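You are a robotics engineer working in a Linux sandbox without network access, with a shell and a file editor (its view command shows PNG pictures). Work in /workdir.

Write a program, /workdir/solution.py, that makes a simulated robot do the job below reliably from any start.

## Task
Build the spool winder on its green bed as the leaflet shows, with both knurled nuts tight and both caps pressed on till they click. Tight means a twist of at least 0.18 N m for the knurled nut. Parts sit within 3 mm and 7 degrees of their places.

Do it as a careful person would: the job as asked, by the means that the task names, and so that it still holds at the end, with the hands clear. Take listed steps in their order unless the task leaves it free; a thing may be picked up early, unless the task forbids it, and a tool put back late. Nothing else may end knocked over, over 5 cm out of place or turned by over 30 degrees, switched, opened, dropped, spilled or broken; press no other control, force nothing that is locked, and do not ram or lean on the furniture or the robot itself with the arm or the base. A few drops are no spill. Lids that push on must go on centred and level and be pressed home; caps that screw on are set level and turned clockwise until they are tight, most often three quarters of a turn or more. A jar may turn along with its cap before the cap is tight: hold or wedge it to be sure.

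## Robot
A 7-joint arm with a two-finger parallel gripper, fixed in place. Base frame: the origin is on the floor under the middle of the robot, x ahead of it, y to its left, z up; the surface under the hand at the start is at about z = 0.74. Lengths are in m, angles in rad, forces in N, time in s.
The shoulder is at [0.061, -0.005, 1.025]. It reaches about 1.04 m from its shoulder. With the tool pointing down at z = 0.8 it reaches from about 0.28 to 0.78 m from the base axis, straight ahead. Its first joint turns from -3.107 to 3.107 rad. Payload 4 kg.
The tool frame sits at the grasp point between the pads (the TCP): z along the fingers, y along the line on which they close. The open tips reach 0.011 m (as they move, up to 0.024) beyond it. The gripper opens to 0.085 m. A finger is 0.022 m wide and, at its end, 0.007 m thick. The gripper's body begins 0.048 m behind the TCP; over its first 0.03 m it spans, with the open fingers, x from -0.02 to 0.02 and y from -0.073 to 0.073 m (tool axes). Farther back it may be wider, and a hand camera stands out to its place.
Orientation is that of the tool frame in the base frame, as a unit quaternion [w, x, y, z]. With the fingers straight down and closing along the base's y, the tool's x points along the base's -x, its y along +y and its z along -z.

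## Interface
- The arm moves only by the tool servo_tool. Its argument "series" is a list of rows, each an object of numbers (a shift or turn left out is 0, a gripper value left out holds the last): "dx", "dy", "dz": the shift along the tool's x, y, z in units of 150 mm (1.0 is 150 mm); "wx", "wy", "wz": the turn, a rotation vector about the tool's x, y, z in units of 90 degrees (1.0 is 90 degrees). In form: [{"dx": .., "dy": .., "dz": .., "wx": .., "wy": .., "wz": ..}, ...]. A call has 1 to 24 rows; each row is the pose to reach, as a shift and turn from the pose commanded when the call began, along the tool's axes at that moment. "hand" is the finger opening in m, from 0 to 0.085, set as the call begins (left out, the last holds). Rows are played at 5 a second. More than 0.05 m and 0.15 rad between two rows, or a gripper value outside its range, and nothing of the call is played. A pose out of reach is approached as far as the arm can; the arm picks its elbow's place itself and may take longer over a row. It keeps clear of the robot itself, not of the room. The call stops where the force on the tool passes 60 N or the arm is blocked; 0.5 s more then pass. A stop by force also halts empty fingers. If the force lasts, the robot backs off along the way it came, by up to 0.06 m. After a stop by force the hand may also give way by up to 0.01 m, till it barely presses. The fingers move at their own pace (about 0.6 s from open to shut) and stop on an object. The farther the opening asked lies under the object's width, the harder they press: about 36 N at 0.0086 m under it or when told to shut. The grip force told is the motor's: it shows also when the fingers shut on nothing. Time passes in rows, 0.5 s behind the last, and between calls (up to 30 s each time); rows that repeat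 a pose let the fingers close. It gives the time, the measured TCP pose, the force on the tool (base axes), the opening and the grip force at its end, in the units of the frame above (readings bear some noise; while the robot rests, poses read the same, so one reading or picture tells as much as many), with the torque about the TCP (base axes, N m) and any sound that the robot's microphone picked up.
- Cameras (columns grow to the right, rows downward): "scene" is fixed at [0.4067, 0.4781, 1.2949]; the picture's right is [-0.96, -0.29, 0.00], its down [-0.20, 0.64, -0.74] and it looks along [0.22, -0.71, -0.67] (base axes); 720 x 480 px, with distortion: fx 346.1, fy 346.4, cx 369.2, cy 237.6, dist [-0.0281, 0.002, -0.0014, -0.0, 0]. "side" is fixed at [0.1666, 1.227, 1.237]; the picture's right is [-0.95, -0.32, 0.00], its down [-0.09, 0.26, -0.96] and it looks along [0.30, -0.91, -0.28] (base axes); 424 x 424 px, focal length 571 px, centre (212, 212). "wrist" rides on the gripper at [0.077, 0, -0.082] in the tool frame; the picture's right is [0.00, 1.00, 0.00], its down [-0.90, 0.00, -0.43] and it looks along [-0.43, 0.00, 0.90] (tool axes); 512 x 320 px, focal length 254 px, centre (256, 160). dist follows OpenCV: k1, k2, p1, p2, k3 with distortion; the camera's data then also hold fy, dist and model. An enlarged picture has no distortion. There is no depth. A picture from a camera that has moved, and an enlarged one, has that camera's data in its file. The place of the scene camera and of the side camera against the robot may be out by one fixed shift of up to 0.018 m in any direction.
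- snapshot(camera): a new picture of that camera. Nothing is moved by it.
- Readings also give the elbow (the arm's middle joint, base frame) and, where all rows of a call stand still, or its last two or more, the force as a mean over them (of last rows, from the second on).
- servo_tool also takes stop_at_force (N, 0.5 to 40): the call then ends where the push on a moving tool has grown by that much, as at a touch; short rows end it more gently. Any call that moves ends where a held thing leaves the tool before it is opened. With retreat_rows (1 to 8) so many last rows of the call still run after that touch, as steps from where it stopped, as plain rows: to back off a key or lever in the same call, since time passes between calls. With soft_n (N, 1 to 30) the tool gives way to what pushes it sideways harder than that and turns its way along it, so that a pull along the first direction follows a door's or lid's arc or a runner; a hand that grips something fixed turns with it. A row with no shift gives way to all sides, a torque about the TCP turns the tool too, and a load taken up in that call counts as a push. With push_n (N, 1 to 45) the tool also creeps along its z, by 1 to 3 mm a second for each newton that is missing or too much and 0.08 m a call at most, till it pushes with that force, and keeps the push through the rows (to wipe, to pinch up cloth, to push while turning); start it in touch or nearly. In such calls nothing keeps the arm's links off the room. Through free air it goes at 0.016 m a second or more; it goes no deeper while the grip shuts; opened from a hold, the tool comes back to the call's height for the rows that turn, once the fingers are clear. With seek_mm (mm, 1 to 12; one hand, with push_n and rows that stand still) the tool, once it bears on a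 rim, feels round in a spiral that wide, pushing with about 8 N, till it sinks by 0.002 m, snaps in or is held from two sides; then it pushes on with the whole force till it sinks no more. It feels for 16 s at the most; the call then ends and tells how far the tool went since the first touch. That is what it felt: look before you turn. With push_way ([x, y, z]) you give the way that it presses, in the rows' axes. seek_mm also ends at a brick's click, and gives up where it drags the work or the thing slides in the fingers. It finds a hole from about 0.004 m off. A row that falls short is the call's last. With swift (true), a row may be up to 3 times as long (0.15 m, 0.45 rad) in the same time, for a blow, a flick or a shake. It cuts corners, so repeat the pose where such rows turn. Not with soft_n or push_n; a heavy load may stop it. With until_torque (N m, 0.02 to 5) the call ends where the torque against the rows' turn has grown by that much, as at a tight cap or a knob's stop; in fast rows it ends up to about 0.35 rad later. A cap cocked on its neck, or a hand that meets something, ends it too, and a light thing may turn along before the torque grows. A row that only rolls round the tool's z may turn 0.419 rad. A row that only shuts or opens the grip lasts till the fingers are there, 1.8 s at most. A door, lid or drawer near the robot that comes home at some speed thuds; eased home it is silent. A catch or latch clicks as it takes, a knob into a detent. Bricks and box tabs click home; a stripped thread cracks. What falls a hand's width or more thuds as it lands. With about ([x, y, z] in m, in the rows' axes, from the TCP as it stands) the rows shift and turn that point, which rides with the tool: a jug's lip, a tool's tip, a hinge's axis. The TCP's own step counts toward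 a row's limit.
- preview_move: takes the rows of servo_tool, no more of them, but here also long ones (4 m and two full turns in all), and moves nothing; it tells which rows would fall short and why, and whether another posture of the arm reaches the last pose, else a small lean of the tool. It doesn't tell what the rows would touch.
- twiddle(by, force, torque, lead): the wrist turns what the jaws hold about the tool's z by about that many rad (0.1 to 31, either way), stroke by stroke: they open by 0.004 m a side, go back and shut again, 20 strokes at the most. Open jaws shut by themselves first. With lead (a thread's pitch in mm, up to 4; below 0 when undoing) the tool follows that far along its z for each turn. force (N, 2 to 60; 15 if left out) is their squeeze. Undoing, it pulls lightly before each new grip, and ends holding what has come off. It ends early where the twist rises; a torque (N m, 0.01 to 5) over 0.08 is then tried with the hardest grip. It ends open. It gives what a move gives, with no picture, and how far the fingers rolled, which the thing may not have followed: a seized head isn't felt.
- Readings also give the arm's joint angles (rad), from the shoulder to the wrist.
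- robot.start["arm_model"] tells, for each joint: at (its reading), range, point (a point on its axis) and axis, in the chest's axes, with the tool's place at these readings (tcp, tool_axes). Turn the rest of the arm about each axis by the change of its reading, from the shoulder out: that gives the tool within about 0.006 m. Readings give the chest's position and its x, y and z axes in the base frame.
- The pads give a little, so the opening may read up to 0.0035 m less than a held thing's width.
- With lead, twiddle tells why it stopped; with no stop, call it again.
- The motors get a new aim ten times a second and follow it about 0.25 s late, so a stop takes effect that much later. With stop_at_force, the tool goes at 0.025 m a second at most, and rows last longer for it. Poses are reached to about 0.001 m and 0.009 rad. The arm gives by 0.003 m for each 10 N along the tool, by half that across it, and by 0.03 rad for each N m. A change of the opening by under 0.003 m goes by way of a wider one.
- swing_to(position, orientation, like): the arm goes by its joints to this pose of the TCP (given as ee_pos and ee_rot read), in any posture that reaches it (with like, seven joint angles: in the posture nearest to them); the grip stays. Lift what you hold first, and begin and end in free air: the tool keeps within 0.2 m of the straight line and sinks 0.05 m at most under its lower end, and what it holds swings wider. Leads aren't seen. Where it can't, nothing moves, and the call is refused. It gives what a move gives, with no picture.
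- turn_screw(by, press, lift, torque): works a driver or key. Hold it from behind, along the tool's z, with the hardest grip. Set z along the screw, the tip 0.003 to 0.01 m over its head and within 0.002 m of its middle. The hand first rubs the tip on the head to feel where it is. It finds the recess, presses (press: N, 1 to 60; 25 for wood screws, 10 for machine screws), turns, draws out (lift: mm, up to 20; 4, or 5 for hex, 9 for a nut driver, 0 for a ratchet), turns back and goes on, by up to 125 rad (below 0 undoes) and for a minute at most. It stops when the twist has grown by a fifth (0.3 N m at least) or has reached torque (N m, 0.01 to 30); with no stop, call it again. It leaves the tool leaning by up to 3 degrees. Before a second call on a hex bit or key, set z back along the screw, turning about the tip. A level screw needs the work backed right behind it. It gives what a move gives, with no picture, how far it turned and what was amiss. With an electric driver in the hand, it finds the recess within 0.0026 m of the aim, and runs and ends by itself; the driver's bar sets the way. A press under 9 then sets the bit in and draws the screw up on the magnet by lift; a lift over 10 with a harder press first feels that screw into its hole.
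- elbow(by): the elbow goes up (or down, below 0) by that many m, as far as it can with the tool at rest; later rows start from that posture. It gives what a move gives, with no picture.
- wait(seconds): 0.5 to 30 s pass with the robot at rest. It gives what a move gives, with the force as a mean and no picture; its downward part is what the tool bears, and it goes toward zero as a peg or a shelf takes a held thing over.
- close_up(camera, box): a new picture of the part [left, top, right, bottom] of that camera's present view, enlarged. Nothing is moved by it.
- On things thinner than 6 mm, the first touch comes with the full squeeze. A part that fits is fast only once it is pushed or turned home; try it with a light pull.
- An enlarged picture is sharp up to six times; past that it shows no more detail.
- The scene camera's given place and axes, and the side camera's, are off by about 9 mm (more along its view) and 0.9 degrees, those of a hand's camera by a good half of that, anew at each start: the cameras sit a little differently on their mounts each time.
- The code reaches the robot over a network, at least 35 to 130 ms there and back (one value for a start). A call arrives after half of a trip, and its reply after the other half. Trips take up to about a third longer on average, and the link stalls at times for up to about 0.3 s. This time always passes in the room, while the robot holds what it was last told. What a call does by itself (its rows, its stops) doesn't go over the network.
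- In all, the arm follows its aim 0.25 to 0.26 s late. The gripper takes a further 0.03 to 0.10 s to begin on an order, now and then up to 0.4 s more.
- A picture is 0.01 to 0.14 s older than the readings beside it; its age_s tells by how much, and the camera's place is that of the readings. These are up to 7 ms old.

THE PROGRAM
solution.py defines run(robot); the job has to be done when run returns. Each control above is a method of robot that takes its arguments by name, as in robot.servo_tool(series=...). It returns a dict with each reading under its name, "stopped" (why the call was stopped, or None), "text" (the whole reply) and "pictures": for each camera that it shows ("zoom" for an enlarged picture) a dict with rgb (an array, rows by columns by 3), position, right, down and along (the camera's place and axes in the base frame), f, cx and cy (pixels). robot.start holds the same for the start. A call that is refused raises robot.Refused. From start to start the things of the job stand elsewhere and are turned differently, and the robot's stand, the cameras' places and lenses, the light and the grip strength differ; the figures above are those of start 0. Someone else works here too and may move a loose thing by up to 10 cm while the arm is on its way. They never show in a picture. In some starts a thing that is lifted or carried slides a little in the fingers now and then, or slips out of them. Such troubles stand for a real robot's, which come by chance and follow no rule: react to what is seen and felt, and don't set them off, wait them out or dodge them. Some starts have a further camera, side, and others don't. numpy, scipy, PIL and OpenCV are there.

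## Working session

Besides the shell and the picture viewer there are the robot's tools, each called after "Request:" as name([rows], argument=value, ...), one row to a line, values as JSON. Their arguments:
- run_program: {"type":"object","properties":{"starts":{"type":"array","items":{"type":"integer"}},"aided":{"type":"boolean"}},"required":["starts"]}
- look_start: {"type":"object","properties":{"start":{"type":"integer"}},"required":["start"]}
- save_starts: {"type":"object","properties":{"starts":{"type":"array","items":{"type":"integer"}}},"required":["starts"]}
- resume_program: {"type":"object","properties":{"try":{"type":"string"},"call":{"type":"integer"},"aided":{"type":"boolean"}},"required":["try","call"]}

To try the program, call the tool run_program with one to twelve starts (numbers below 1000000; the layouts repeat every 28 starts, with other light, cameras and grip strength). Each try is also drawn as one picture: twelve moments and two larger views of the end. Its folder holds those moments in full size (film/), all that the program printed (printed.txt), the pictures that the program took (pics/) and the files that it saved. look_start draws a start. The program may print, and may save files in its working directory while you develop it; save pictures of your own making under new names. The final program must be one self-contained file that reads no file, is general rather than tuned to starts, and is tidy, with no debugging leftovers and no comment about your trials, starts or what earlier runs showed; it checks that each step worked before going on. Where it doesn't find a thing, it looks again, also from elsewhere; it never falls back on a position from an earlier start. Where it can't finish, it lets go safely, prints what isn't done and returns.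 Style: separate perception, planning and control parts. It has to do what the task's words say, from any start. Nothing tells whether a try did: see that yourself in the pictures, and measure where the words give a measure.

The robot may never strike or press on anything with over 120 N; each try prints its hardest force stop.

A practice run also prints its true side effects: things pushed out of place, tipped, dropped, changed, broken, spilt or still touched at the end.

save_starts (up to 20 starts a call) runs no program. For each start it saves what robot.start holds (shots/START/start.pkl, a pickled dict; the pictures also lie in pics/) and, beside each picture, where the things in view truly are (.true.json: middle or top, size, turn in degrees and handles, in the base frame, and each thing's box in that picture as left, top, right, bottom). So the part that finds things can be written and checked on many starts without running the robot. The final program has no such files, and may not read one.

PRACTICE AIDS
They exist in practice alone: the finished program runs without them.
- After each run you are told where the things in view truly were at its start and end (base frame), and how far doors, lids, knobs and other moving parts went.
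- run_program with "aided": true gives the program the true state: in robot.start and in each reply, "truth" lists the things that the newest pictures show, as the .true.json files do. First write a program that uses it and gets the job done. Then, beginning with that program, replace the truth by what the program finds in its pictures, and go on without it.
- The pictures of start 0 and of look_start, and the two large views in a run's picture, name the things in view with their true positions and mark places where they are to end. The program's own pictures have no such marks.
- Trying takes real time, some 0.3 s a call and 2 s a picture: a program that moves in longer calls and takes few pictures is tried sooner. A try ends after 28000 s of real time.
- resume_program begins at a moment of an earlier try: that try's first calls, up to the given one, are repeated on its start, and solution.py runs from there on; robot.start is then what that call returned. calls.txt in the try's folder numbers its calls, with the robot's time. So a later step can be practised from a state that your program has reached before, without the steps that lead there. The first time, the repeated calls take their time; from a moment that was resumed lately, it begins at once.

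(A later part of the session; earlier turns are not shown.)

View /workdir/runs/041_start128/pics/000_scene.png

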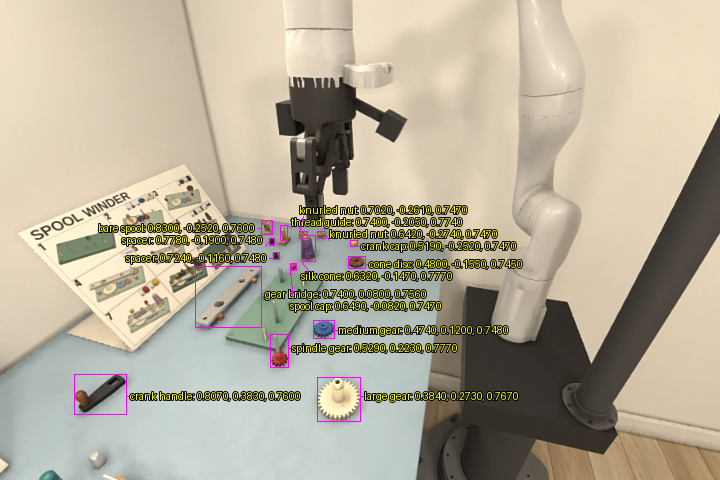

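```bash
cd /workdir; cat src/34_finding.py
```

```text
# ---------------------------------------------------------------------------
# Perception: finding things by their paint
# ---------------------------------------------------------------------------

@dataclass(eq=False)
class Part:
    kind: Kind
    pose: Pose
    score: float = 0.0
    seat: Seat = None            # where it has been fitted

    @property
    def hull(self):
        return self.pose(self.kind.shape.hull)

    @property
    def middle(self):
        return self.pose(self.kind.shape.middle)

    @property
    def upright(self):
        return self.pose.lean < 0.01

    @property
    def painted(self):
        return [self.pose(solid.corners) for solid in self.kind.painted]

    def paint_share(self, view):
        """How much of the part's place in a picture shows its paint."""
        body = view.cover(self.painted) & view.clear
        return view.shows(self.kind.paints)[body].sum() / max(1, body.sum())

    def shows_in(self, view, edge_share):
        """Whether a picture bears the part out, by its paint and by the share of its outline that lies on edges."""
        paint = self.paint_share(view)
        return edge_share > 0.7 or paint > 0.2 and 2 * edge_share + paint > 1.55


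def commonest_colour(view):
    colours = view.colour[view.clear]
    counts, *edges = np.histogram2d(colours[:, 0], colours[:, 1], 60, [(-0.3, 0.3)] * 2)
    peak = np.unravel_index(ndimage.gaussian_filter(counts, 1).argmax(), counts.shape)
    hue = [edge[k] + 0.005 for edge, k in zip(edges, peak)]
    return np.median(colours[np.linalg.norm(colours[:, :2] - hue, axis=1) < 0.025], 0)


def blobs(mask, least):
    """The pixels (column, row) of each connected patch that has at least so many."""
    count, labels, stats, _ = cv2.connectedComponentsWithStats(mask.astype(np.uint8))
    return [np.argwhere(labels == k)[:, ::-1] for k in range(1, count) if stats[k, cv2.CC_STAT_AREA] >= least]


def find_green(view):
    """The middle of the largest green patch, and the bed's pose if that patch is all of it."""
    patches = blobs(ndimage.binary_opening(view.shows(["green"]), iterations=2), 1000)
    if not patches:
        return None, None
    points = view.on_plane(max(patches, key=len), TABLE + BED_TOP * MM)[:, :2]
    (x, y), sides, degrees = cv2.minAreaRect(points.astype(np.float32))
    middle, yaw = np.array([x, y, TABLE]), np.radians(degrees + 90 * (sides[1] > sides[0]))
    if np.abs(np.sort(sides)[::-1] - np.ptp(PLATE.outline, axis=0)).max() > 0.015:
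        return middle, None
    poses = [Pose(middle, about_z(angle)) @ Pose(-BED_MIDDLE) for angle in (yaw, yaw + np.pi)]
    return middle, max(poses, key=lambda pose: slide_to_edges(BED_PINS, view, pose, 0.008)[1])


def match_paint(view, kind, pose, reach, visible):
    """Shift a part by up to `reach` to where it best covers its paint; the score is their overlap."""
    middle = Part(kind, pose).middle
    scale = view.pixel_size(middle)
    bodies = Part(kind, pose).painted
    body = view.cover(bodies)
    if not view.inside(view.project(np.concatenate(bodies)), -0.004 / scale).all() or body.sum() < 20:
        return Part(kind, pose)
    band, span = int(0.005 / scale) + 1, int(reach / scale) + 1
    left, top, width, height = cv2.boundingRect(body.astype(np.uint8))

    def window(mask, border):
        padded = np.pad(mask, border)
        return padded[top:top + height + 2 * border, left:left + width + 2 * border].astype(np.float32)

    def overlap(mask, stencil):
        return cv2.matchTemplate(window(mask, band + span), stencil, cv2.TM_CCORR)

    body = window(body, band)
    rim = (widened(body, band) & ~widened(body, 1)).astype(np.float32)
    painted = view.shows(kind.paints) & visible
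    score = overlap(painted, body) / (np.maximum(overlap(visible, body), 0.85 * body.sum()) + overlap(painted, rim))
    ground = overlap(view.shows(["table"]) & visible, rim) / (overlap(visible, rim) + 1)
    score *= np.clip(ground / 0.4, 0, 1)
    row, column = np.unravel_index(score.argmax(), score.shape)
    seen = view.on_plane(view.project(middle) + [column - span, row - span], middle[2])
    return Part(kind, pose.shifted(seen - middle), float(score.max()))


def sight_parts(view, kinds, visible):
    """Where the visible pixels suggest upright parts of those kinds, the likeliest first."""
    sightings = []
    for kind in kinds:
        foot, shape = TABLE + kind.rest * MM, kind.shape
        height = foot + kind.painted[0 if kind.symmetry == 1 else -1].top / 2
        for patch in blobs(view.shows(kind.paints[:1]) & visible, 20):
            points = view.on_plane(patch, height)
            centre, spread = points.mean(0), np.ptp(points[:, :2], axis=0).max()
            if not 0.7 * shape.radius < spread < 2.5 * shape.radius + shape.height:
                continue
            yaws = [0.0]
            if kind.symmetry == 1:
                axis = np.linalg.eigh(np.cov(points[:, :2].T))[1][:, 1]
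                yaws = np.arctan2(axis[1], axis[0]) + np.add.outer([0, np.pi], [-0.1, 0, 0.1]).ravel()
            guesses = [Pose([*centre[:2], foot], about_z(yaw)) @ Pose([*-kind.painted[0].at, 0]) for yaw in yaws]
            sightings.append(max((match_paint(view, kind, guess, spread / 3, visible) for guess in guesses),
                                 key=lambda part: part.score))
    return sorted(sightings, key=lambda part: -part.score)


def identify(view, spot, visible):
    """The part that an enlarged picture shows at that spot, judged by paint and edges, or None."""
    parts = []
    for part in sight_parts(view, KINDS, visible):
        if part.score > 0.4 and np.linalg.norm(level(part.middle - spot)) < 0.02:
            kind = part.kind
            ends = (0, np.pi) if kind.symmetry == 1 else (0,)
            pose, share = max((fit_standing(kind, view, part.pose.turned(end, part.middle), 0.004,
                                            0.15 if kind.symmetry == 1 else np.pi) for end in ends),
                              key=lambda fit: fit[1])
            parts.append(Part(kind, pose, part.score * share))
            dev_note(kind.name, '%.2f %.2f' % (part.score, share))  # DEV
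    return max((part for part in parts if part.score > 0.35), key=lambda part: part.score, default=None)


# ---------------------------------------------------------------------------
# Perception: the scene
# ---------------------------------------------------------------------------

class Surroundings:
    """How high all that is no part of the kit stands. What no picture has shown to be free counts as solid."""

    CELL = np.array([0.005, 0.005, 0.01])
    LEVELS = 50
    LEAFLET_SLOPE, LEAFLET_HALF_WIDTH = 1.38, 0.28

    def __init__(self, middle):
        self.corner = middle - [0.3, 0.6, 0]
        self.height = np.full((150, 240), self.LEVELS)
        self.spots = self.corner + np.stack([*np.indices(self.height.shape), 0 * self.height], 2) * self.CELL
        self.behind_bed = np.abs(self.spots[0, :, 1] - middle[1]) < self.LEAFLET_HALF_WIDTH
        self.field = None

    def carve(self, view):
        """Free the space along every ray that ends on the bare table."""
        bare = np.zeros(view.size, bool)
        for patch in blobs(ndimage.binary_opening(view.shows(["table"])), 600):
            bare[tuple(patch.T)] = True
        for step in range(self.LEVELS):
            cells = np.argwhere(self.height > step)
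            pixels = view.project(self.spots[tuple(cells.T)] + step * self.CELL * UP)
            inside = view.inside(pixels)
            self.height[tuple(cells[inside][bare[tuple(np.round(pixels[inside]).astype(int).T)]].T)] = step
        self.field = None

    def exempt(self, bodies):
        """Free the ground under things whose shapes are known."""
        mask = np.zeros(self.height.shape, np.uint8)
        for corners in bodies:
            cells = np.round((corners - self.corner) / self.CELL)[:, 1::-1].astype(np.int32)
            cv2.fillConvexPoly(mask, cv2.convexHull(cells), 1)
        self.height[widened(mask, 1.5)] = 0
        self.field = None

    def is_bare(self, points):
        return not ndimage.map_coordinates(self.height, ((points - self.corner) / self.CELL).T[:2], order=0,
                                           cval=self.LEVELS).any()

    def relief(self):
        """The heights without specks. Nothing tall stands between the robot and bare table; the leaflet leans back."""
        height = ndimage.grey_opening(self.height, 2)
        bare, rows = height == 0, np.arange(len(height))[:, None]
        height = np.where(rows < bare.argmax(0), np.minimum(height, self.LEVELS // 3), height)
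        run = rows - (rows * bare).max(0)
        ramp = np.ceil(run * self.LEAFLET_SLOPE * self.CELL[0] / self.CELL[2]).astype(int) + 1
        return np.where((run > 0) & self.behind_bed, np.minimum(height, ramp), height)

    def distance(self, points):
        if self.field is None:
            height = self.relief()[..., None]
            free = (np.arange(self.LEVELS) > height) | (height == 0)
            self.field = ndimage.distance_transform_edt(free, self.CELL).astype(np.float32)
        return ndimage.map_coordinates(self.field, ((points - self.corner) / self.CELL).T, order=1, mode="nearest")


class Scene:
    """What is known of the table: the bed, the parts on it and off it, and the surroundings."""

    def __init__(self, bed):
        self.bed, self.middle = bed, bed(BED_MIDDLE)
        self.loose, self.built, self.stands = [], [], {}
        self.surroundings = Surroundings(self.middle)
        self.surroundings.exempt(BED.bodies(bed))

    def things(self, *without):
        """The shape and pose of each known thing but those parts."""
        parts = [(part.kind.shape, part.pose) for part in self.loose + self.built if part not in without]
        return [(BED, self.bed), *self.stands.items(), *parts]

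    def lacks(self, kind):
        return sum(part.kind is kind for part in self.loose + self.built) < sum(seat.kind is kind for seat in LEAFLET)

    @property
    def vacant(self):
        return [seat for seat in LEAFLET if all(part.seat is not seat for part in self.built)]

    @property
    def liftable(self):
        """The tall fitted parts that nothing holds down."""
        return [part for part in self.built if part.kind in TALL_PARTS
                and not any(other.seat.x == part.seat.x and other.seat.z > part.seat.z for other in self.built)]

    def reckon(self, part, seat=None):
        """Count a known part as fitted to that seat, or else as loose."""
        (self.built if part.seat else self.loose).remove(part)
        (self.built if seat else self.loose).append(part)
        part.seat = seat

    def skew(self, part):
        """By how much a part is turned from its yaw in the leaflet; 0 if that does not show or is of no account."""
        symmetry = part.kind.symmetry
        angle = wrap(part.pose.yaw - self.bed.yaw, 2 * np.pi / symmetry) if symmetry in (1, 2) else 0.0
        return angle if abs(angle) > 0.09 else 0.0

    def is_over_bed(self, point):
        return PLATE.contains(level(self.bed.inverse()(point)), -0.01)

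    def could_bear(self, part):
        """Whether there is anything as high as the part's lowest point for it to rest on."""
        return part.hull[:, 2].min() - TABLE < (0.08 if self.is_over_bed(part.middle) else 0.02)

    def add(self, part):
        self.loose.insert(0, part)
        self.surroundings.exempt(part.kind.shape.bodies(part.pose))
        if part.upright and part.kind.stand and part.kind.stand not in self.stands:
            self.stands[part.kind.stand] = pose = part.pose.shifted(-part.kind.rest * MM * UP)
            self.surroundings.exempt(part.kind.stand.bodies(pose))

    def unexplained(self, view):
        """The pixels that neither the fingers nor known things take up."""
        bodies = [body for shape, pose in self.things() if shape not in self.stands for body in shape.bodies(pose)]
        return view.clear & ~view.cover(bodies, 2)

    def forget_missing(self, view):
        """Drop the loose parts in whose place the picture shows the table's colour and no outline."""
        bare = view.shows(["table"])
        for part in list(self.loose):
            if (view.inside(view.project(part.hull)).all() and bare[view.cover(part.painted)].mean() > 0.75
                    and fit_resting(part.kind.shape, view, part.pose, 0.002, (3, 2))[1] < 0.5):
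                self.loose.remove(part)

    def votes(self, view, kind):
        """For each pixel, how much it speaks for (1) or against (-1) an unknown part of that kind being there."""
        known = [(part.kind.paints, part.painted) for part in self.loose + self.built]
        known += [(("tan", "brown"), stand.bodies(pose)) for stand, pose in self.stands.items()]
        known += [(("white",), BED_PINS.bodies(self.bed))]
        alike = view.cover([body for paints, bodies in known if set(paints) & set(kind.paints) for body in bodies], 3)
        screened = view.cover([body for _, bodies in known for body in bodies])
        return np.select([alike | ~view.clear, view.shows(kind.paints), screened], [0, 1, -0.3], -1).astype(np.float32)

    def stray_patches(self, view, kind):
        """The middles (pixels) of patches of a kind's paint that no known thing accounts for and that fit its size."""
        middles, painted = [], ndimage.binary_opening(self.votes(view, kind) > 0, np.ones((2, 2)))
        for patch in blobs(ndimage.binary_closing(painted), 12):
            spot = view.on_plane(patch.mean(0), TABLE + 0.02)
            areas = [view.cover(Part(kind, Pose(spot, turn([lean, 0, 0]))).painted).sum() for lean in (0, np.pi / 2)]
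            if (0.2 * min(areas) < len(patch) < 3 * max(areas) and view.inside(patch, 0).mean() > 0.98
                    and self.surroundings.distance(spot[None] + 0.1 * UP)[0] > 0):
                middles.append(patch.mean(0))
        return middles

    def hider(self, *without):
        """A test for which points the known things hide from an eye."""
        def hide(points, eye):
            rays = points[:, None] + unit(eye - points)[:, None] * np.arange(2, 110, 2.5)[:, None] * MM
            low, high = rays.min((0, 1)), rays.max((0, 1))
            hidden = np.zeros(len(points), bool)
            for shape, pose in self.things(*without):
                if np.linalg.norm(level(np.clip(pose.p, low, high) - pose.p)) < shape.radius:
                    hidden |= shape.contains(pose.inverse()(rays)).any(1)
            return hidden

        return hide

    def filler(self):
        """A test for which points lie well inside the table or a known thing."""
        def solid(points):
            raised = points + 1.5 * MM * UP
            inside = [shape.contains(pose.inverse()(points), 1.5 * MM) & shape.contains(pose.inverse()(raised))
                      for shape, pose in self.things()]
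            return np.any(inside, 0) | (points[:, 2] < TABLE - 2 * MM)

        return solid
```

```bash
cd /workdir; cat src/30_view.py src/32_fitting.py; grep -n "def dev_identified" -A25 dev/devtools.py; grep -n "def dev_view" -A28 dev/devtools.py
```

```text
# ---------------------------------------------------------------------------
# Perception: pictures and fitting shapes to their edges
# ---------------------------------------------------------------------------

class View:
    """One picture of the hand camera.

    `mount` corrects the camera's given place and `tint` is the table's colour in this light.
    """

    EDGE_FLOOR = 4.0

    def __init__(self, picture, mount, tool=None, opening=None, tint=None):
        axes = np.stack([picture["right"], picture["down"], picture["along"]], 1)
        self.given = Pose(picture["position"], Rotation.from_matrix(axes).as_matrix())
        self.camera = self.given @ mount
        self.tool, self.opening, self.tint = tool, opening, tint
        self.f = picture["f"]
        self.centre = np.array([picture["cx"], picture["cy"]]) - 0.5
        self.rgb = np.asarray(picture["rgb"])
        self.size = np.array(self.rgb.shape[1::-1])
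        self.smooth = cv2.GaussianBlur(self.rgb.astype(np.float32), (0, 0), 0.9)

    def pixels(self, local):
        return local[..., :2] / np.maximum(local[..., 2:], 1e-3) * self.f + self.centre

    def project(self, points):
        return self.pixels(self.camera.inverse()(points))

    def on_plane(self, pixels, z):
        flat = (np.asarray(pixels, float) - self.centre) / self.f
        rays = np.concatenate([flat, np.ones_like(flat[..., :1])], -1) @ self.camera.R.T
        return self.camera.p + rays * (z - self.camera.p[2]) / np.minimum(rays[..., 2:], -1e-3)

    def inside(self, pixels, border=2):
        return ((pixels > border) & (pixels < self.size - 1 - border)).all(-1)

    def sample(self, pixels, image=None):
        pixels = pixels.astype(np.float32)
        return cv2.remap(self.smooth if image is None else image, pixels[..., 0], pixels[..., 1],
                         cv2.INTER_LINEAR, borderMode=cv2.BORDER_REPLICATE)

    def pixel_size(self, point):
        return self.camera.inverse()(point)[2] / self.f

    @cached_property
    def colour(self):
        logs = np.log(self.smooth + 10)
        return np.stack([logs[..., 0] - logs[..., 1], logs[..., 2] - logs[..., 1], logs.mean(2)], 2)

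    @cached_property
    def paint(self):
        """The likeliest paint of each pixel; glare counts as white."""
        paint = np.argmin([np.log1p((((self.colour - self.tint - mean) / spread) ** 2).sum(2) / 8) * 5.5
                           + np.log(spread).sum() for mean, spread in np.float32(list(PAINTS.values()))], 0)
        pale = np.isin(paint, [list(PAINTS).index(name) for name in ("table", "green")])
        glare = (self.smooth.min(2) > 235) | pale & (self.smooth.max(2) > 252)
        return np.where(glare, list(PAINTS).index("white"), paint)

    def shows(self, paints):
        return np.isin(self.paint, [list(PAINTS).index(name) for name in paints]) & self.clear

    def cover(self, bodies, grow=0):
        """The pixels behind those convex bodies, each given by its corners, and within `grow` of them."""
        mask = np.zeros(self.size[::-1], np.uint8)
        for corners in bodies:
            fill_hull(mask, self.project(corners))
        return widened(mask, grow)

    @cached_property
    def clear(self):
        """The pixels that the fingers leave free."""
        return ~self.cover([self.tool(box_surface(*box, 1.0)) for box in finger_boxes(self.opening)], self.f / 50)

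    def behind_fingers(self, points):
        """Which points the pads or the fingers' links hide."""
        if self.tool is None:
            return np.zeros(len(points), bool)
        to_tool = self.tool.inverse()
        start, eye = to_tool(points), to_tool(self.camera.p)
        hidden = np.zeros(len(points), bool)
        for low, high in finger_boxes(self.opening):
            with np.errstate(divide="ignore", invalid="ignore"):
                a, b = (low - 0.6 * MM - start) / (eye - start), (high + 0.6 * MM - start) / (eye - start)
            hidden |= np.maximum(np.minimum(a, b).max(1), 0) < np.minimum(np.maximum(a, b).min(1), 1)
        return hidden

    def outline(self, shape, placed, hide=None):
        """The visible edge points of a shape placed in the camera's frame, their pixels and normals."""
        points, tangents = shape.contour(placed.inverse().p)
        pixels = self.pixels(placed(points))
        run = self.pixels(placed(points + 0.1 * MM * tangents)) - pixels
        world = (self.camera @ placed)(points)
        keep = self.inside(pixels) & ~self.behind_fingers(world)
        if hide is not None:
            keep &= ~hide(world, self.camera.p)
        return points[keep], pixels[keep], unit(run[keep])[:, ::-1] * [1, -1]

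    def edges(self, pixels, normals, reach):
        """Offset along each normal of the best edge within `reach` pixels, and its strength."""
        steps = np.arange(-np.ceil(reach) - 1.5, np.ceil(reach) + 1.6, 0.5)
        profile = self.sample(pixels[:, None] + steps[None, :, None] * normals[:, None])
        slope = np.linalg.norm(profile[:, 3:] - profile[:, :-3], axis=2) / 1.5
        places = (steps[3:] + steps[:-3]) / 2
        before, here, after = slope[:, :-2], slope[:, 1:-1], slope[:, 2:]
        peak = (here >= before) & (here > after)
        merit = np.where(peak, np.sqrt(here) * np.exp(-0.5 * (places[1:-1] / reach) ** 2), 0)
        best, rows = merit.argmax(1), np.arange(len(pixels))
        a, b, c = before[rows, best], here[rows, best], after[rows, best]
        offset = places[1:-1][best] + 0.25 * (a - c) / np.minimum(a - 2 * b + c, -1e-6)
        found = peak[rows, best]
        return np.where(found, offset, 0), np.where(found, b, 0)

    def best_shift(self, pixels, normals, reach):
        """The shift of an outline, up to `reach` pixels, that lies best on edges, and its merit."""
        stride = max(1.0, reach / 16)
        if getattr(self, "_stride", None) != stride:
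            soft = cv2.GaussianBlur(self.smooth, (0, 0), 0.6 * stride)
            gx, gy = (cv2.Sobel(soft, cv2.CV_32F, *order) * (stride / 8) for order in ((1, 0), (0, 1)))
            self._stride = stride
            self._tensor = np.stack([(gx * gx).sum(2), (gx * gy).sum(2), (gy * gy).sum(2)], 2)
        skip = max(1, len(pixels) // 160)
        pixels, normals = pixels[::skip], normals[::skip]
        steps = np.arange(-reach, reach + 0.1, stride)
        shifts = np.stack(np.meshgrid(steps, steps), -1).reshape(-1, 2)
        spots = pixels[:, None] + shifts[None]
        tensor = self.sample(spots, self._tensor)
        mix = np.stack([normals[:, 0] ** 2, 2 * normals[:, 0] * normals[:, 1], normals[:, 1] ** 2], 1)
        across = np.maximum(np.einsum("nsk,nk->ns", tensor, mix), 0)
        aligned = across / (tensor[..., 0] + tensor[..., 2] + 1e-3)
        merit = (np.sqrt(across) / (np.sqrt(across) + 12) * aligned * self.inside(spots)).mean(0)
        return shifts[merit.argmax()], float(merit.max())


def fill_hull(mask, pixels):
    hull = cv2.convexHull(np.clip(pixels, -1e4, 1e4).astype(np.float32))
    cv2.fillConvexPoly(mask, np.round(hull * 16).astype(np.int32), 1, cv2.LINE_8, 4)


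def widened(mask, pixels):
    return cv2.distanceTransform((mask == 0).astype(np.uint8), cv2.DIST_L2, 3) <= pixels


def fit_edges(shape, views, place, start, spread, reaches, hide=None):
    """Refine the parameters of place(x, view), the shape's pose in a view's camera frame.

    `spread` is how far each parameter may be off. Returns the parameters and the share
    of the outline that lies on an edge.
    """
    x, spread, share = np.array(start, float), np.array(spread, float), 0.0
    for reach in reaches:
        rows, gaps, strengths = [], [], []
        for view in views:
            points, pixels, normals = view.outline(shape, place(x, view), hide)
            if len(points) < 8:
                continue
            offset, strength = view.edges(pixels, normals, reach)
            moved = [view.pixels(place(x + step, view)(points)) - pixels for step in np.diag(spread) * 1e-3]
            rows.append(np.stack([(m * normals).sum(1) * 1e3 for m in moved], 1))
            gaps.append(offset)
            strengths.append(strength)
        if not rows:
            return x, 0.0
        jacobian, gap, strength = np.concatenate(rows), np.concatenate(gaps), np.concatenate(strengths)
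        trust = np.clip(strength / (3 * View.EDGE_FLOOR), 0, 1) ** 2
        step, weight = np.zeros(len(x)), trust
        for scale in (reach, reach / 2, max(0.8, reach / 4)):
            weight = trust / (1 + ((gap - jacobian @ step) / scale) ** 2) ** 2 / 4
            step = np.linalg.solve((jacobian.T * weight) @ jacobian + np.eye(len(x)),
                                   (jacobian.T * weight) @ gap - (x - start) / spread)
        x = x + step * spread
        share = float(np.mean((np.abs(gap - jacobian @ step) < 2.0) & (strength > View.EDGE_FLOOR)))
    return x, share


def resting(pose):
    """A placement for fit_edges: the shift in x and y of a shape from that pose, and its turn about the vertical."""
    return lambda x, view: view.camera.inverse() @ pose.nudged([x[0], x[1], 0, 0, 0, x[2]])


def fit_resting(shape, view, pose, spread, reaches, hide=None):
    """Shift and turn a shape on its support till it lies on edges; its pose and the share of it that was seen."""
    x, share = fit_edges(shape, [view], resting(pose), np.zeros(3), [spread, spread, 0.1], reaches, hide)
    return pose.nudged([x[0], x[1], 0, 0, 0, x[2]]), share


def slide_to_edges(shape, view, pose, reach, hide=None):
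    """Shift a shape sideways, by up to `reach`, to where its outline best lies on edges."""
    placed = view.camera.inverse() @ pose
    points, pixels, normals = view.outline(shape, placed, hide)
    if len(points) < 12:
        return pose, 0.0
    middle = pose(points).mean(0)
    shift, merit = view.best_shift(pixels, normals, reach * view.f / np.linalg.norm(middle - view.camera.p))
    return pose.shifted(view.on_plane(view.project(middle) + shift, middle[2]) - middle), merit


def fit_standing(kind, view, guess, reach, yaw_doubt=np.pi, hide=None):
    """The pose of a part near `guess`, at the same height and lean, and the share of its outline that was seen."""
    period = 2 * np.pi / (kind.teeth or kind.symmetry or 1)
    stride = min(period / 6, 0.003 / kind.shape.radius)
    span = min(yaw_doubt, period / 2) if kind.symmetry else 0
    turns = np.arange(-np.floor(span / stride), np.floor(span / stride) + 0.5) * stride
    tries = [slide_to_edges(kind.shape, view, guess.turned(angle), reach, hide) for angle in turns]
    pose, share = max((fit_resting(kind.shape, view, pose, 0.003, (8, 5, 3, 2.5), hide)
                       for pose, _ in sorted(tries, key=lambda t: -t[1])[:2]), key=lambda fit: fit[1])
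    if kind.detail and yaw_doubt > period / 4:
        pose = yaw_by_detail(kind, view, pose)
    return pose, share


def yaw_by_detail(kind, view, pose):
    """Turn an upright part to where its telling detail best lies on edges; a gear turns by whole teeth."""
    turns = np.arange(0, 2 * np.pi / kind.symmetry - 1e-6, 2 * np.pi / (kind.teeth or 72))
    merits = np.array([slide_to_edges(kind.detail, view, pose.turned(angle), 0.6 * MM)[1] for angle in turns])
    pose = pose.turned(turns[merits.argmax()]) if merits.max() > 1.05 * merits[0] else pose
    return pose if kind.teeth else Pose(pose.p, fit_resting(kind.detail, view, pose, 0.001, (4, 3, 2))[0].R)


def fit_seated(kind, view, seat, hide=None):
    """The pose of a part that is on its pin but may stand higher than `seat`, and the share that was seen."""
    def fit(height, sag):
        def place(x, _):
            return view.camera.inverse() @ seat.nudged([*x[:3], 0, 0, x[3]]) @ Pose(R=turn([0, sag, 0]))

        spreads = [0.0004 + 0.01 * sag] * 2 + [0.003, 0.05]
        return fit_edges(kind.shape, [view], place, [0, 0, height, 0], spreads, (8, 5, 3, 2.5), hide)

    x, share = max((fit(height * MM, sag) for height in (0, 4, 9) for sag in {0.0, kind.sag}), key=lambda fit: fit[1])
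    pose = seat.nudged([*x[:3], 0, 0, x[3]])
    return (yaw_by_detail(kind, view, pose) if kind.detail else pose), share


def fit_held(kind, view, held):
    """The pose of a part in the fingers (tool frame), which may have slid or swung from `held`."""
    pivot = np.array([0, 0, tip_reach(view.opening) - 0.006])
    to_camera = view.camera.inverse() @ view.tool

    def pose(x):
        swing = Pose(pivot + x[:3], turn([x[3], x[4], 0])) @ Pose(-pivot)
        return swing @ held @ Pose(R=about_z(x[5]))

    spreads = [0.003, 0.0005, 0.003, 0.01, 0.1, 0.05]
    x, share = fit_edges(kind.shape, [view], lambda x, _: to_camera @ pose(x), np.zeros(6), spreads,
                         (12, 8, 5, 3, 2.5))
    return pose(x), share


def calibrate(views, bed):
    """The camera's true seat on the hand, and the bed's pose, from pictures of the bed."""
    def mount(x):
        return Pose(x[:3], turn(x[3:6]))

    def bed_pose(x):
        return bed.nudged(np.r_[x[6:9], 0, 0, x[9]])

    def place(x, view):
        return (view.given @ mount(x)).inverse() @ bed_pose(x)

    spread = np.array([0.004] * 3 + [0.008] * 3 + [0.01, 0.01, 0.0005, 0.03])
    sightings = []
    for view in views:
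        points, pixels, normals = view.outline(BED, place(np.zeros(10), view))
        shift, _ = view.best_shift(pixels, normals, 0.06 * view.f)
        sightings.append((view, points.mean(0), view.pixels(place(np.zeros(10), view)(points.mean(0))) + shift))

    def misses(scaled):
        x = scaled * spread
        offsets = [(view.pixels(place(x, view)(point)) - seen) / 3 for view, point, seen in sightings]
        return np.concatenate([*offsets, scaled])

    x = least_squares(misses, np.zeros(10), loss="soft_l1").x * spread
    x, _ = fit_edges(BED, views, place, x, spread, (12, 8, 5))
    x[8] = 0.0
    x, share = fit_edges(BED_MARKS, views, place, x, spread, (5, 4, 3, 2, 2))
    return mount(x), bed_pose(x), share


64:def dev_identified(view,hint,part):
65-    dev('id',hint.kind.name,'%.2f'%hint.score,hint.middle[:2],NOTES,'->',part and part.kind.name,dev_err(part.kind,part.pose) if part else ''); NOTES.clear()
66-    dev_view('id '+(part.kind.name if part else 'none'),view,part and part.kind.shape,part and part.pose,f=view.f,tint=view.tint,spot=hint.middle)
67-def dev_measured(tag,view,part,pose,share,paint=0):
68-    dev(' ',tag,part.kind.name,'d',(pose.p-part.pose.p)*1e3,'%.1f'%np.degrees(wrap(pose.yaw-part.pose.yaw)),'s%.2f p%.2f'%(share,paint),dev_err(part.kind,pose))
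69-    dev_view(tag,view,part.kind.shape,pose,f=view.f,tint=view.tint,kind=part.kind.name)
70-def dev_compare(scene):
71-    dev('FOUND',len(scene.loose),'lacks',[k.name for k in KINDS if scene.lacks(k)])
72-    h=scene.surroundings.relief(); im=cv2.applyColorMap((np.sqrt(h/50)*255).astype(np.uint8),cv2.COLORMAP_JET)
73-    im=cv2.resize(im,None,fx=3,fy=3,interpolation=cv2.INTER_NEAREST)
74-    for shape,pose in scene.things():
75-        for b in shape.bodies(pose): cv2.polylines(im,[cv2.convexHull((((b-scene.surroundings.corner)/0.005)[:,1::-1]*3+1).astype(np.int32))],True,(255,255,255))
76-    cv2.imwrite('map.png',im[::-1,::-1])
77-def dev_held(arm,view,seen,share,slide,change):
78-    h=arm.hold
79-    dev('  held',h.kind.name,'d',slide*1e3,np.degrees(rotvec(change.R)),'s%.2f'%share,dev_err(h.kind,arm.load),arm.opening)
80-    dev_view('held',view,h.kind.shape,arm.tool@seen,f=view.f,tint=view.tint,kind=h.kind.name,truth=dev_true(h.kind,arm.load.p))
81-def dev_studied(arm,part,views,line,scene):
82-    dev('STUDY',part.kind.name,'score %.2f'%part.score,np.round(part.middle*1e3),'lean %.0f'%np.degrees(part.pose.lean),dev_err(part.kind,part.pose))
83-    ims=[]
84-    for v in views:
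85-        im=np.ascontiguousarray(v.rgb[...,::-1]).copy()
86-        for p in v.outline(part.kind.shape,v.camera.inverse()@part.pose,scene.hider())[1]: cv2.circle(im,(int(p[0]*16),int(p[1]*16)),10,(0,255,0),-1,cv2.LINE_AA,4)
87-        ims.append(im)
88-    cv2.imwrite('study%04d.jpg'%NCALL[0],np.hstack(ims))
89-    dev_pickle('study%04d.pkl'%NCALL[0],dict(kind=part.kind,views=[dict(pic=dict(right=v.given.R[:,0],down=v.given.R[:,1],along=v.given.R[:,2],position=v.given.p,f=v.f,cx=v.centre[0]+.5,cy=v.centre[1]+.5,rgb=v.rgb),mount=arm.mount,tool=v.tool,opening=v.opening,tint=v.tint) for v in views],line=line,things=(scene.bed,scene.loose,scene.built,scene.stands),pose=part.pose,truth=dev_true(part.kind,part.middle)))
12:def dev_view(tag,view,shape=None,pose=None,**kw):
13-    im=np.ascontiguousarray(view.rgb[...,::-1]).copy()
14-    if shape is not None:
15-        for p in view.outline(shape,view.camera.inverse()@pose)[1]: cv2.circle(im,(int(p[0]*16),int(p[1]*16)),10,(0,255,0),-1,cv2.LINE_AA,4)
16-    cv2.putText(im,'#%d %s'%(NCALL[0],tag),(4,16),0,0.55,(0,0,255),1,cv2.LINE_AA)
17-    cv2.imwrite('v%04d.jpg'%NCALL[0],im,[cv2.IMWRITE_JPEG_QUALITY,85])
18-    pickle.dump(dict(tag=tag,n=NCALL[0],cam=(view.camera.p,view.camera.R),given=(view.given.p,view.given.R),tool=(view.tool.p,view.tool.R),opening=view.opening,pose=None if pose is None else (pose.p,pose.R),**kw),open('v%04d.pkl'%NCALL[0],'wb'))
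19-def dev_pose(p): return '%s rot %s'%(p.p*1e3,np.degrees(rotvec(p.R)))
20-class Counting:
21-    def __init__(s,r): s.r=r; s.start=r.start; s.Refused=r.Refused
22-    def __getattr__(s,n):
23-        f=getattr(s.r,n)
24-        def call(**k):
25-            out=f(**k); NCALL[0]+=1
26-            for t in out.get('truth',[]) or []: TRUTH.setdefault(t['name'],[]).append(t)
27-            return out
28-        return call
29-def _names(): 
30-    g=globals(); out={}
31-    for k,v in g.items():
32-        if k[0].isupper() and (isinstance(v,type) and v.__module__==g['__name__'] or isinstance(v,(Kind,Shape))): out[id(v)]=k
33-    for i,s in enumerate(LEAFLET): out[id(s)]='LEAFLET[%d]'%i
34-    return out
35-def dev_save(job): dev_pickle('ck_%04d.pkl'%NCALL[0],(job,NCALL[0]))
36-def dev_pickle(path,obj):
37-    names=_names()
38-    class P(pickle.Pickler):
39-        def persistent_id(s,o):
40-            if isinstance(o,Counting): return 'ROBOT'
```

```bash
cd /workdir; cat src/25_kit.py
```

```text
# ---------------------------------------------------------------------------
# The kit. Lengths in mm; the bed's frame stands on the table under the large
# gear's pin, with x along the row of pins.
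# ---------------------------------------------------------------------------

BED_TOP = 12
PINS = {  # x, y, height over the bed, radius, radius of the flat top
    "left stud": (-51, 0, 32, 4.0, 3.0), "axle": (0, 0, 62, 3.7, 2.8), "idler pin": (58, 0, 14.8, 2.7, 1.85),
    "spindle pin": (94.4, 0, 19.8, 2.7, 1.85), "right stud": (143, 0, 32, 4.0, 3.0),
    "cone pin": (136.9, 60.9, 44.7, 4.7, 3.2),
}
SOCKET = (67, 66.8)
BOLTS = ((-60, -31), (171.1, -31), (171.1, 81.9), (-60, 79.9))
PLATE = Solid(rectangle(249, 129), 0, BED_TOP, at=(55.5, 25))
SOCKET_SOLIDS = (Solid(8.7, BED_TOP, BED_TOP + 13.7, at=SOCKET),
                 Solid(4.8, BED_TOP, BED_TOP + 13.7, at=SOCKET, hole=True))
BOLT_SOLIDS = tuple(Solid(3.45, BED_TOP, BED_TOP + 2, at=at) for at in BOLTS)
BED_PINS = Shape(*SOCKET_SOLIDS, *(Solid(r, BED_TOP, BED_TOP + h, at=(x, y)) for x, y, h, r, _ in PINS.values()))
BED = Shape(PLATE, *BED_PINS.solids, *BOLT_SOLIDS)
BED_MARKS = Shape(*SOCKET_SOLIDS, *(Solid(3.45, BED_TOP + 1.8, BED_TOP + 2, at=at) for at in BOLTS),
                  *(Solid(r, BED_TOP + h - 0.1, BED_TOP + h, at=(x, y)) for x, y, h, _, r in PINS.values()))
BED_MIDDLE = np.array([*PLATE.at, 0.0])

PAINTS = {  # mean and spread of log red/green, log blue/green and log brightness, against the table's
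    "table": ((0, 0, -0.1), (0.02, 0.02, 0.35)), "green": ((-0.06, -0.14, -0.2), (0.04, 0.035, 0.3)),
    "white": ((0.1, -0.07, 0.2), (0.03, 0.03, 0.25)), "cream": ((0.12, -0.2, 0.1), (0.04, 0.045, 0.3)),
    "black": ((0.08, -0.05, -1.3), (0.07, 0.06, 0.45)), "brown": ((0.4, -0.29, -0.75), (0.07, 0.06, 0.25)),
    "tan": ((0.32, -0.39, -0.25), (0.04, 0.06, 0.3)), "gold": ((0.25, -0.78, -0.25), (0.08, 0.2, 0.4)),
    "red": ((0.82, -0.12, -0.6), (0.2, 0.06, 0.3)), "blue": ((-0.18, 0.26, -0.35), (0.08, 0.08, 0.3)),
    "purple": ((0.35, 0.35, -0.65), (0.08, 0.12, 0.3)),
}


@dataclass(eq=False)
class Grip:
    """A way to hold a part."""

    width: float                 # between the pads
    span: tuple                  # the heights between which the part has that width
    floor: float                 # height of the finger tips over the foot of the upright part
    closing: tuple = ()          # directions (degrees, the part's frame) in which the pads may close; else any
    x: float = 0.0               # where along the part
    margin: float = 12.0         # by how much the open fingers are wider
    endwise: bool = False        # the pads close along the part's axis

    @property
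    def approach(self):
        return min(self.width + self.margin, 85) * MM

    @property
    def released(self):
        return min(self.width + min(self.margin, 9), 85) * MM


@dataclass(eq=False)
class Kind:
    """A sort of part: how it looks and how it is held."""

    name: str
    shape: Shape
    paints: tuple
    grips: tuple
    symmetry: int = 0            # times that it looks the same in a turn; 0 if it is round
    teeth: int = 0
    detail: Shape = None         # the small feature that tells its yaw
    bare: int = 0                # how many of its last solids are unpainted steel
    stand: Shape = None          # what it is laid out on
    rest: float = 0.0            # height of its foot over the table there
    most_tilt: float = 25.0      # degrees that the tool may lean when it is fitted
    play: float = 0.14           # radians by which it is turned to and fro to make it drop into place
    sag: float = 0.0             # radians by which it tips on its seat till it is capped
    backlash: float = 0.0        # radians by which it turns before what it drives follows
    reversible: bool = False     # the same either way up
    topples: bool = False        # too slender to stand on the table

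    def steady(self, way):
        """The lean in that direction from which it safely rocks back onto its foot."""
        centre = self.shape.middle if self.bare else self.shape.centre
        tipping = np.arctan2((self.shape.solids[0].corners - centre) @ way, centre[2]).max()
        return max(0.55 * tipping, tipping - 0.35)

    @cached_property
    def rated_grips(self):
        """Its grips, and for a squat part one on its ends, each also for tight places, with their costs."""
        height = self.shape.height / MM
        grips = self.grips + (Grip(height, (0, height), 0, endwise=True),) * bool(height < 45 and self.symmetry != 1)
        return [(25 * rank + cost, replace(grip, margin=margin))
                for rank, grip in enumerate(grips) for margin, cost in ((12, 0), (6, 60))]

    @property
    def painted(self):
        return [s for s in self.shape.solids[:len(self.shape.solids) - self.bare] if not s.hole]


def bore(radius, height, x=0.0):
    return Solid(radius, 0, height, at=(x, 0), hole=True)


def crank_plate():
    side = [(38.7, 4.4), (37.2, 7.7), (33.7, 9.3), (-7.2, 13.65), (-29.4, 13.65), (-32.9, 12.15), (-34.4, 8.65)]
    return Solid(side + [(x, -y) for x, y in side[::-1]], 0, 10.2, at=(20, 0))


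def cap(radius, height, bore_radius):
    return Shape(Solid(radius, 0, 9), Solid(radius, 9, 11.9, creases=()), Solid(radius, 11.9, height, 0.58, creases=()),
                 bore(bore_radius, 9))


BOTH = ("top", "foot")
DRIVE = Solid(rectangle(14.2, 14.2), 44.3, 54)
EYE = Ring(56.8, 5.9, 1.25)
LARGE_GEAR = Kind(
    "large gear",
    Shape(Solid(cogs(30, 33.2, 38.15, 0.64, 0.24), 0, 9), Solid(10.6, 9, 44.3, creases=BOTH), DRIVE, bore(4.25, 54)),
    ("cream", "white"), (Grip(21.2, (20, 44), 20), Grip(76.2, (0, 9), 2, tuple(range(6, 180, 12)))),
    symmetry=2, teeth=30, detail=Shape(DRIVE))
MEDIUM_GEAR = Kind(
    "medium gear",
    Shape(Solid(cogs(18, 18.7, 23.65, 0.68, 0.2), 0, 9), Solid(8.55, 9, 15.1, creases=BOTH), bore(3.4, 15.1)),
    ("blue",), (Grip(47, (0, 9), 2, tuple(range(10, 180, 20))),), symmetry=18, teeth=18)
SPINDLE_GEAR = Kind(
    "spindle gear",
    Shape(Solid(cogs(12, 11.6, 16.4, 0.7, 0.21), 0, 9), Solid(6.7, 9, 24.5, creases=BOTH), Solid(3.4, 24.5, 73.2)),
    ("red",), (Grip(14, (12, 24), 12), Grip(6.8, (40, 60), 42)), symmetry=12, teeth=12, bare=1, play=0.2)
SPACER = Kind("spacer", Shape(Solid(8.2, 0, 16), bore(4.9, 16)), ("black",), (Grip(16.4, (1, 15), 3),),
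              reversible=True)
CONE_DISC = Kind("cone disc", Shape(Solid(23.7, 0, 9.8), bore(5.95, 9.8)), ("brown",), (Grip(47.4, (0, 10), 2),),
                 reversible=True)
BRIDGE = Kind(
    "gear bridge",
    Shape(Solid(rectangle(221.6, 33.6), 0, 8.2), bore(4.9, 8.2, -97), bore(11.9, 8.2, -46), bore(8.8, 8.2, 48.4),
          bore(4.9, 8.2, 97)),
    ("white", "cream"), tuple(Grip(33.6, (0, 8), -3, (90,), x) for x in (0, 20, -20)), symmetry=1,
    stand=Shape(*(Solid(rectangle(14, 54), 0, 12, at=(x, 0)) for x in (-70, 70))), rest=12, play=0.03,
    reversible=True)
NUT = Kind("knurled nut", Shape(Solid(8.5, 0, 4, creases=()), Solid(12.45, 4, 13.9), bore(5, 13.9)),
           ("gold",), (Grip(25, (4, 14), 4.5),), most_tilt=0)
GUIDE = Kind(
    "thread guide",
    Shape(Solid(4, 0, 12, creases=()), Solid(6.6, 12, 47.4, creases=("foot",)),
          Solid(6.6, 47.4, 51.1, 0.35, creases=()), EYE),
    ("gold",), (Grip(13.2, (24, 46), 24),), symmetry=2, detail=Shape(EYE), bare=1,
    stand=Shape(Solid(23, 0, 14)), rest=2, most_tilt=48, topples=True)
CRANK = Kind(
    "crank handle",
    Shape(crank_plate(), Solid(rectangle(15.7, 15.7), 0, 10.2, hole=True),
          Solid(6, 10.2, 32, 1.41, at=(48.1, 0), creases=()), Solid(8.48, 32, 39.5, 0.72, at=(48.1, 0), creases=())),
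    ("black", "brown"),
    (Grip(27.3, (0, 10), 2, (90,)), Grip(73.1, (0, 10), 2, (0,), 22.15), Grip(25, (0, 10), 2, (90,), 33)),
    symmetry=1, sag=0.11, backlash=0.08)
SPOOL = Kind(
    "bare spool",
    Shape(Solid(14.9, 0, 3), Solid(8.4, 3, 37, creases=()), Solid(14.9, 37, 40.1, creases=()), bore(4.1, 40.1)),
    ("tan", "brown"), (Grip(29.8, (36, 41), 22),), reversible=True)
CONE = Kind(
    "silk cone",
    Shape(Solid(20.8, 0, 5, creases=()), Solid(20.7, 5, 65.5, 0.7, creases=()),
          Solid(9.6, 65.5, 73, 0.875, creases=("foot",))),
    ("purple", "tan"), (Grip(33, (48, 58), 48),))
CRANK_CAP = Kind("crank cap", cap(10.4, 15.2, 4.5), ("gold",), (Grip(20.8, (1, 12), 3),), most_tilt=0)
SPOOL_CAP = Kind("spool cap", cap(8.4, 14.9, 4.2), ("red",), (Grip(16.8, (1, 12), 3),), most_tilt=0)


@dataclass(eq=False)
class Seat:
    """Where a part belongs: its foot in the bed's frame, and the height at which it begins to slide on."""

    kind: Kind
    x: float
    y: float
    z: float
    entry: float
    fastening: str = "slide"
    key: Kind = None             # the part whose square it fits on


LEAFLET = (
    Seat(LARGE_GEAR, 0, 0, 0, 62), Seat(MEDIUM_GEAR, 58, 0, 0, 15), Seat(SPINDLE_GEAR, 94.4, 0, 0, 20),
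    Seat(SPACER, -51, 0, 0, 32), Seat(SPACER, 143, 0, 0, 32), Seat(CONE_DISC, 136.9, 60.9, 0, 45),
    Seat(BRIDGE, 46, 0, 16, 74),
    Seat(NUT, -51, 0, 24, 32, "screw"), Seat(NUT, 143, 0, 24, 32, "screw"), Seat(GUIDE, *SOCKET, 2, 14),
    Seat(CRANK, 0, 0, 44.3, 62, key=LARGE_GEAR), Seat(SPOOL, 94.4, 0, 24.5, 74), Seat(CONE, 136.9, 60.9, 10, 45),
    Seat(CRANK_CAP, 0, 0, 54.5, 62, "press"), Seat(SPOOL_CAP, 94.4, 0, 66.4, 74, "press"),
)
KINDS = tuple(dict.fromkeys(seat.kind for seat in LEAFLET))
TALL_PARTS = (CONE, SPOOL)       # they may be lifted off again when they are in the way
TURNING_PARTS = (GUIDE, CRANK)   # a touch may turn them from their yaw once they are fitted
```

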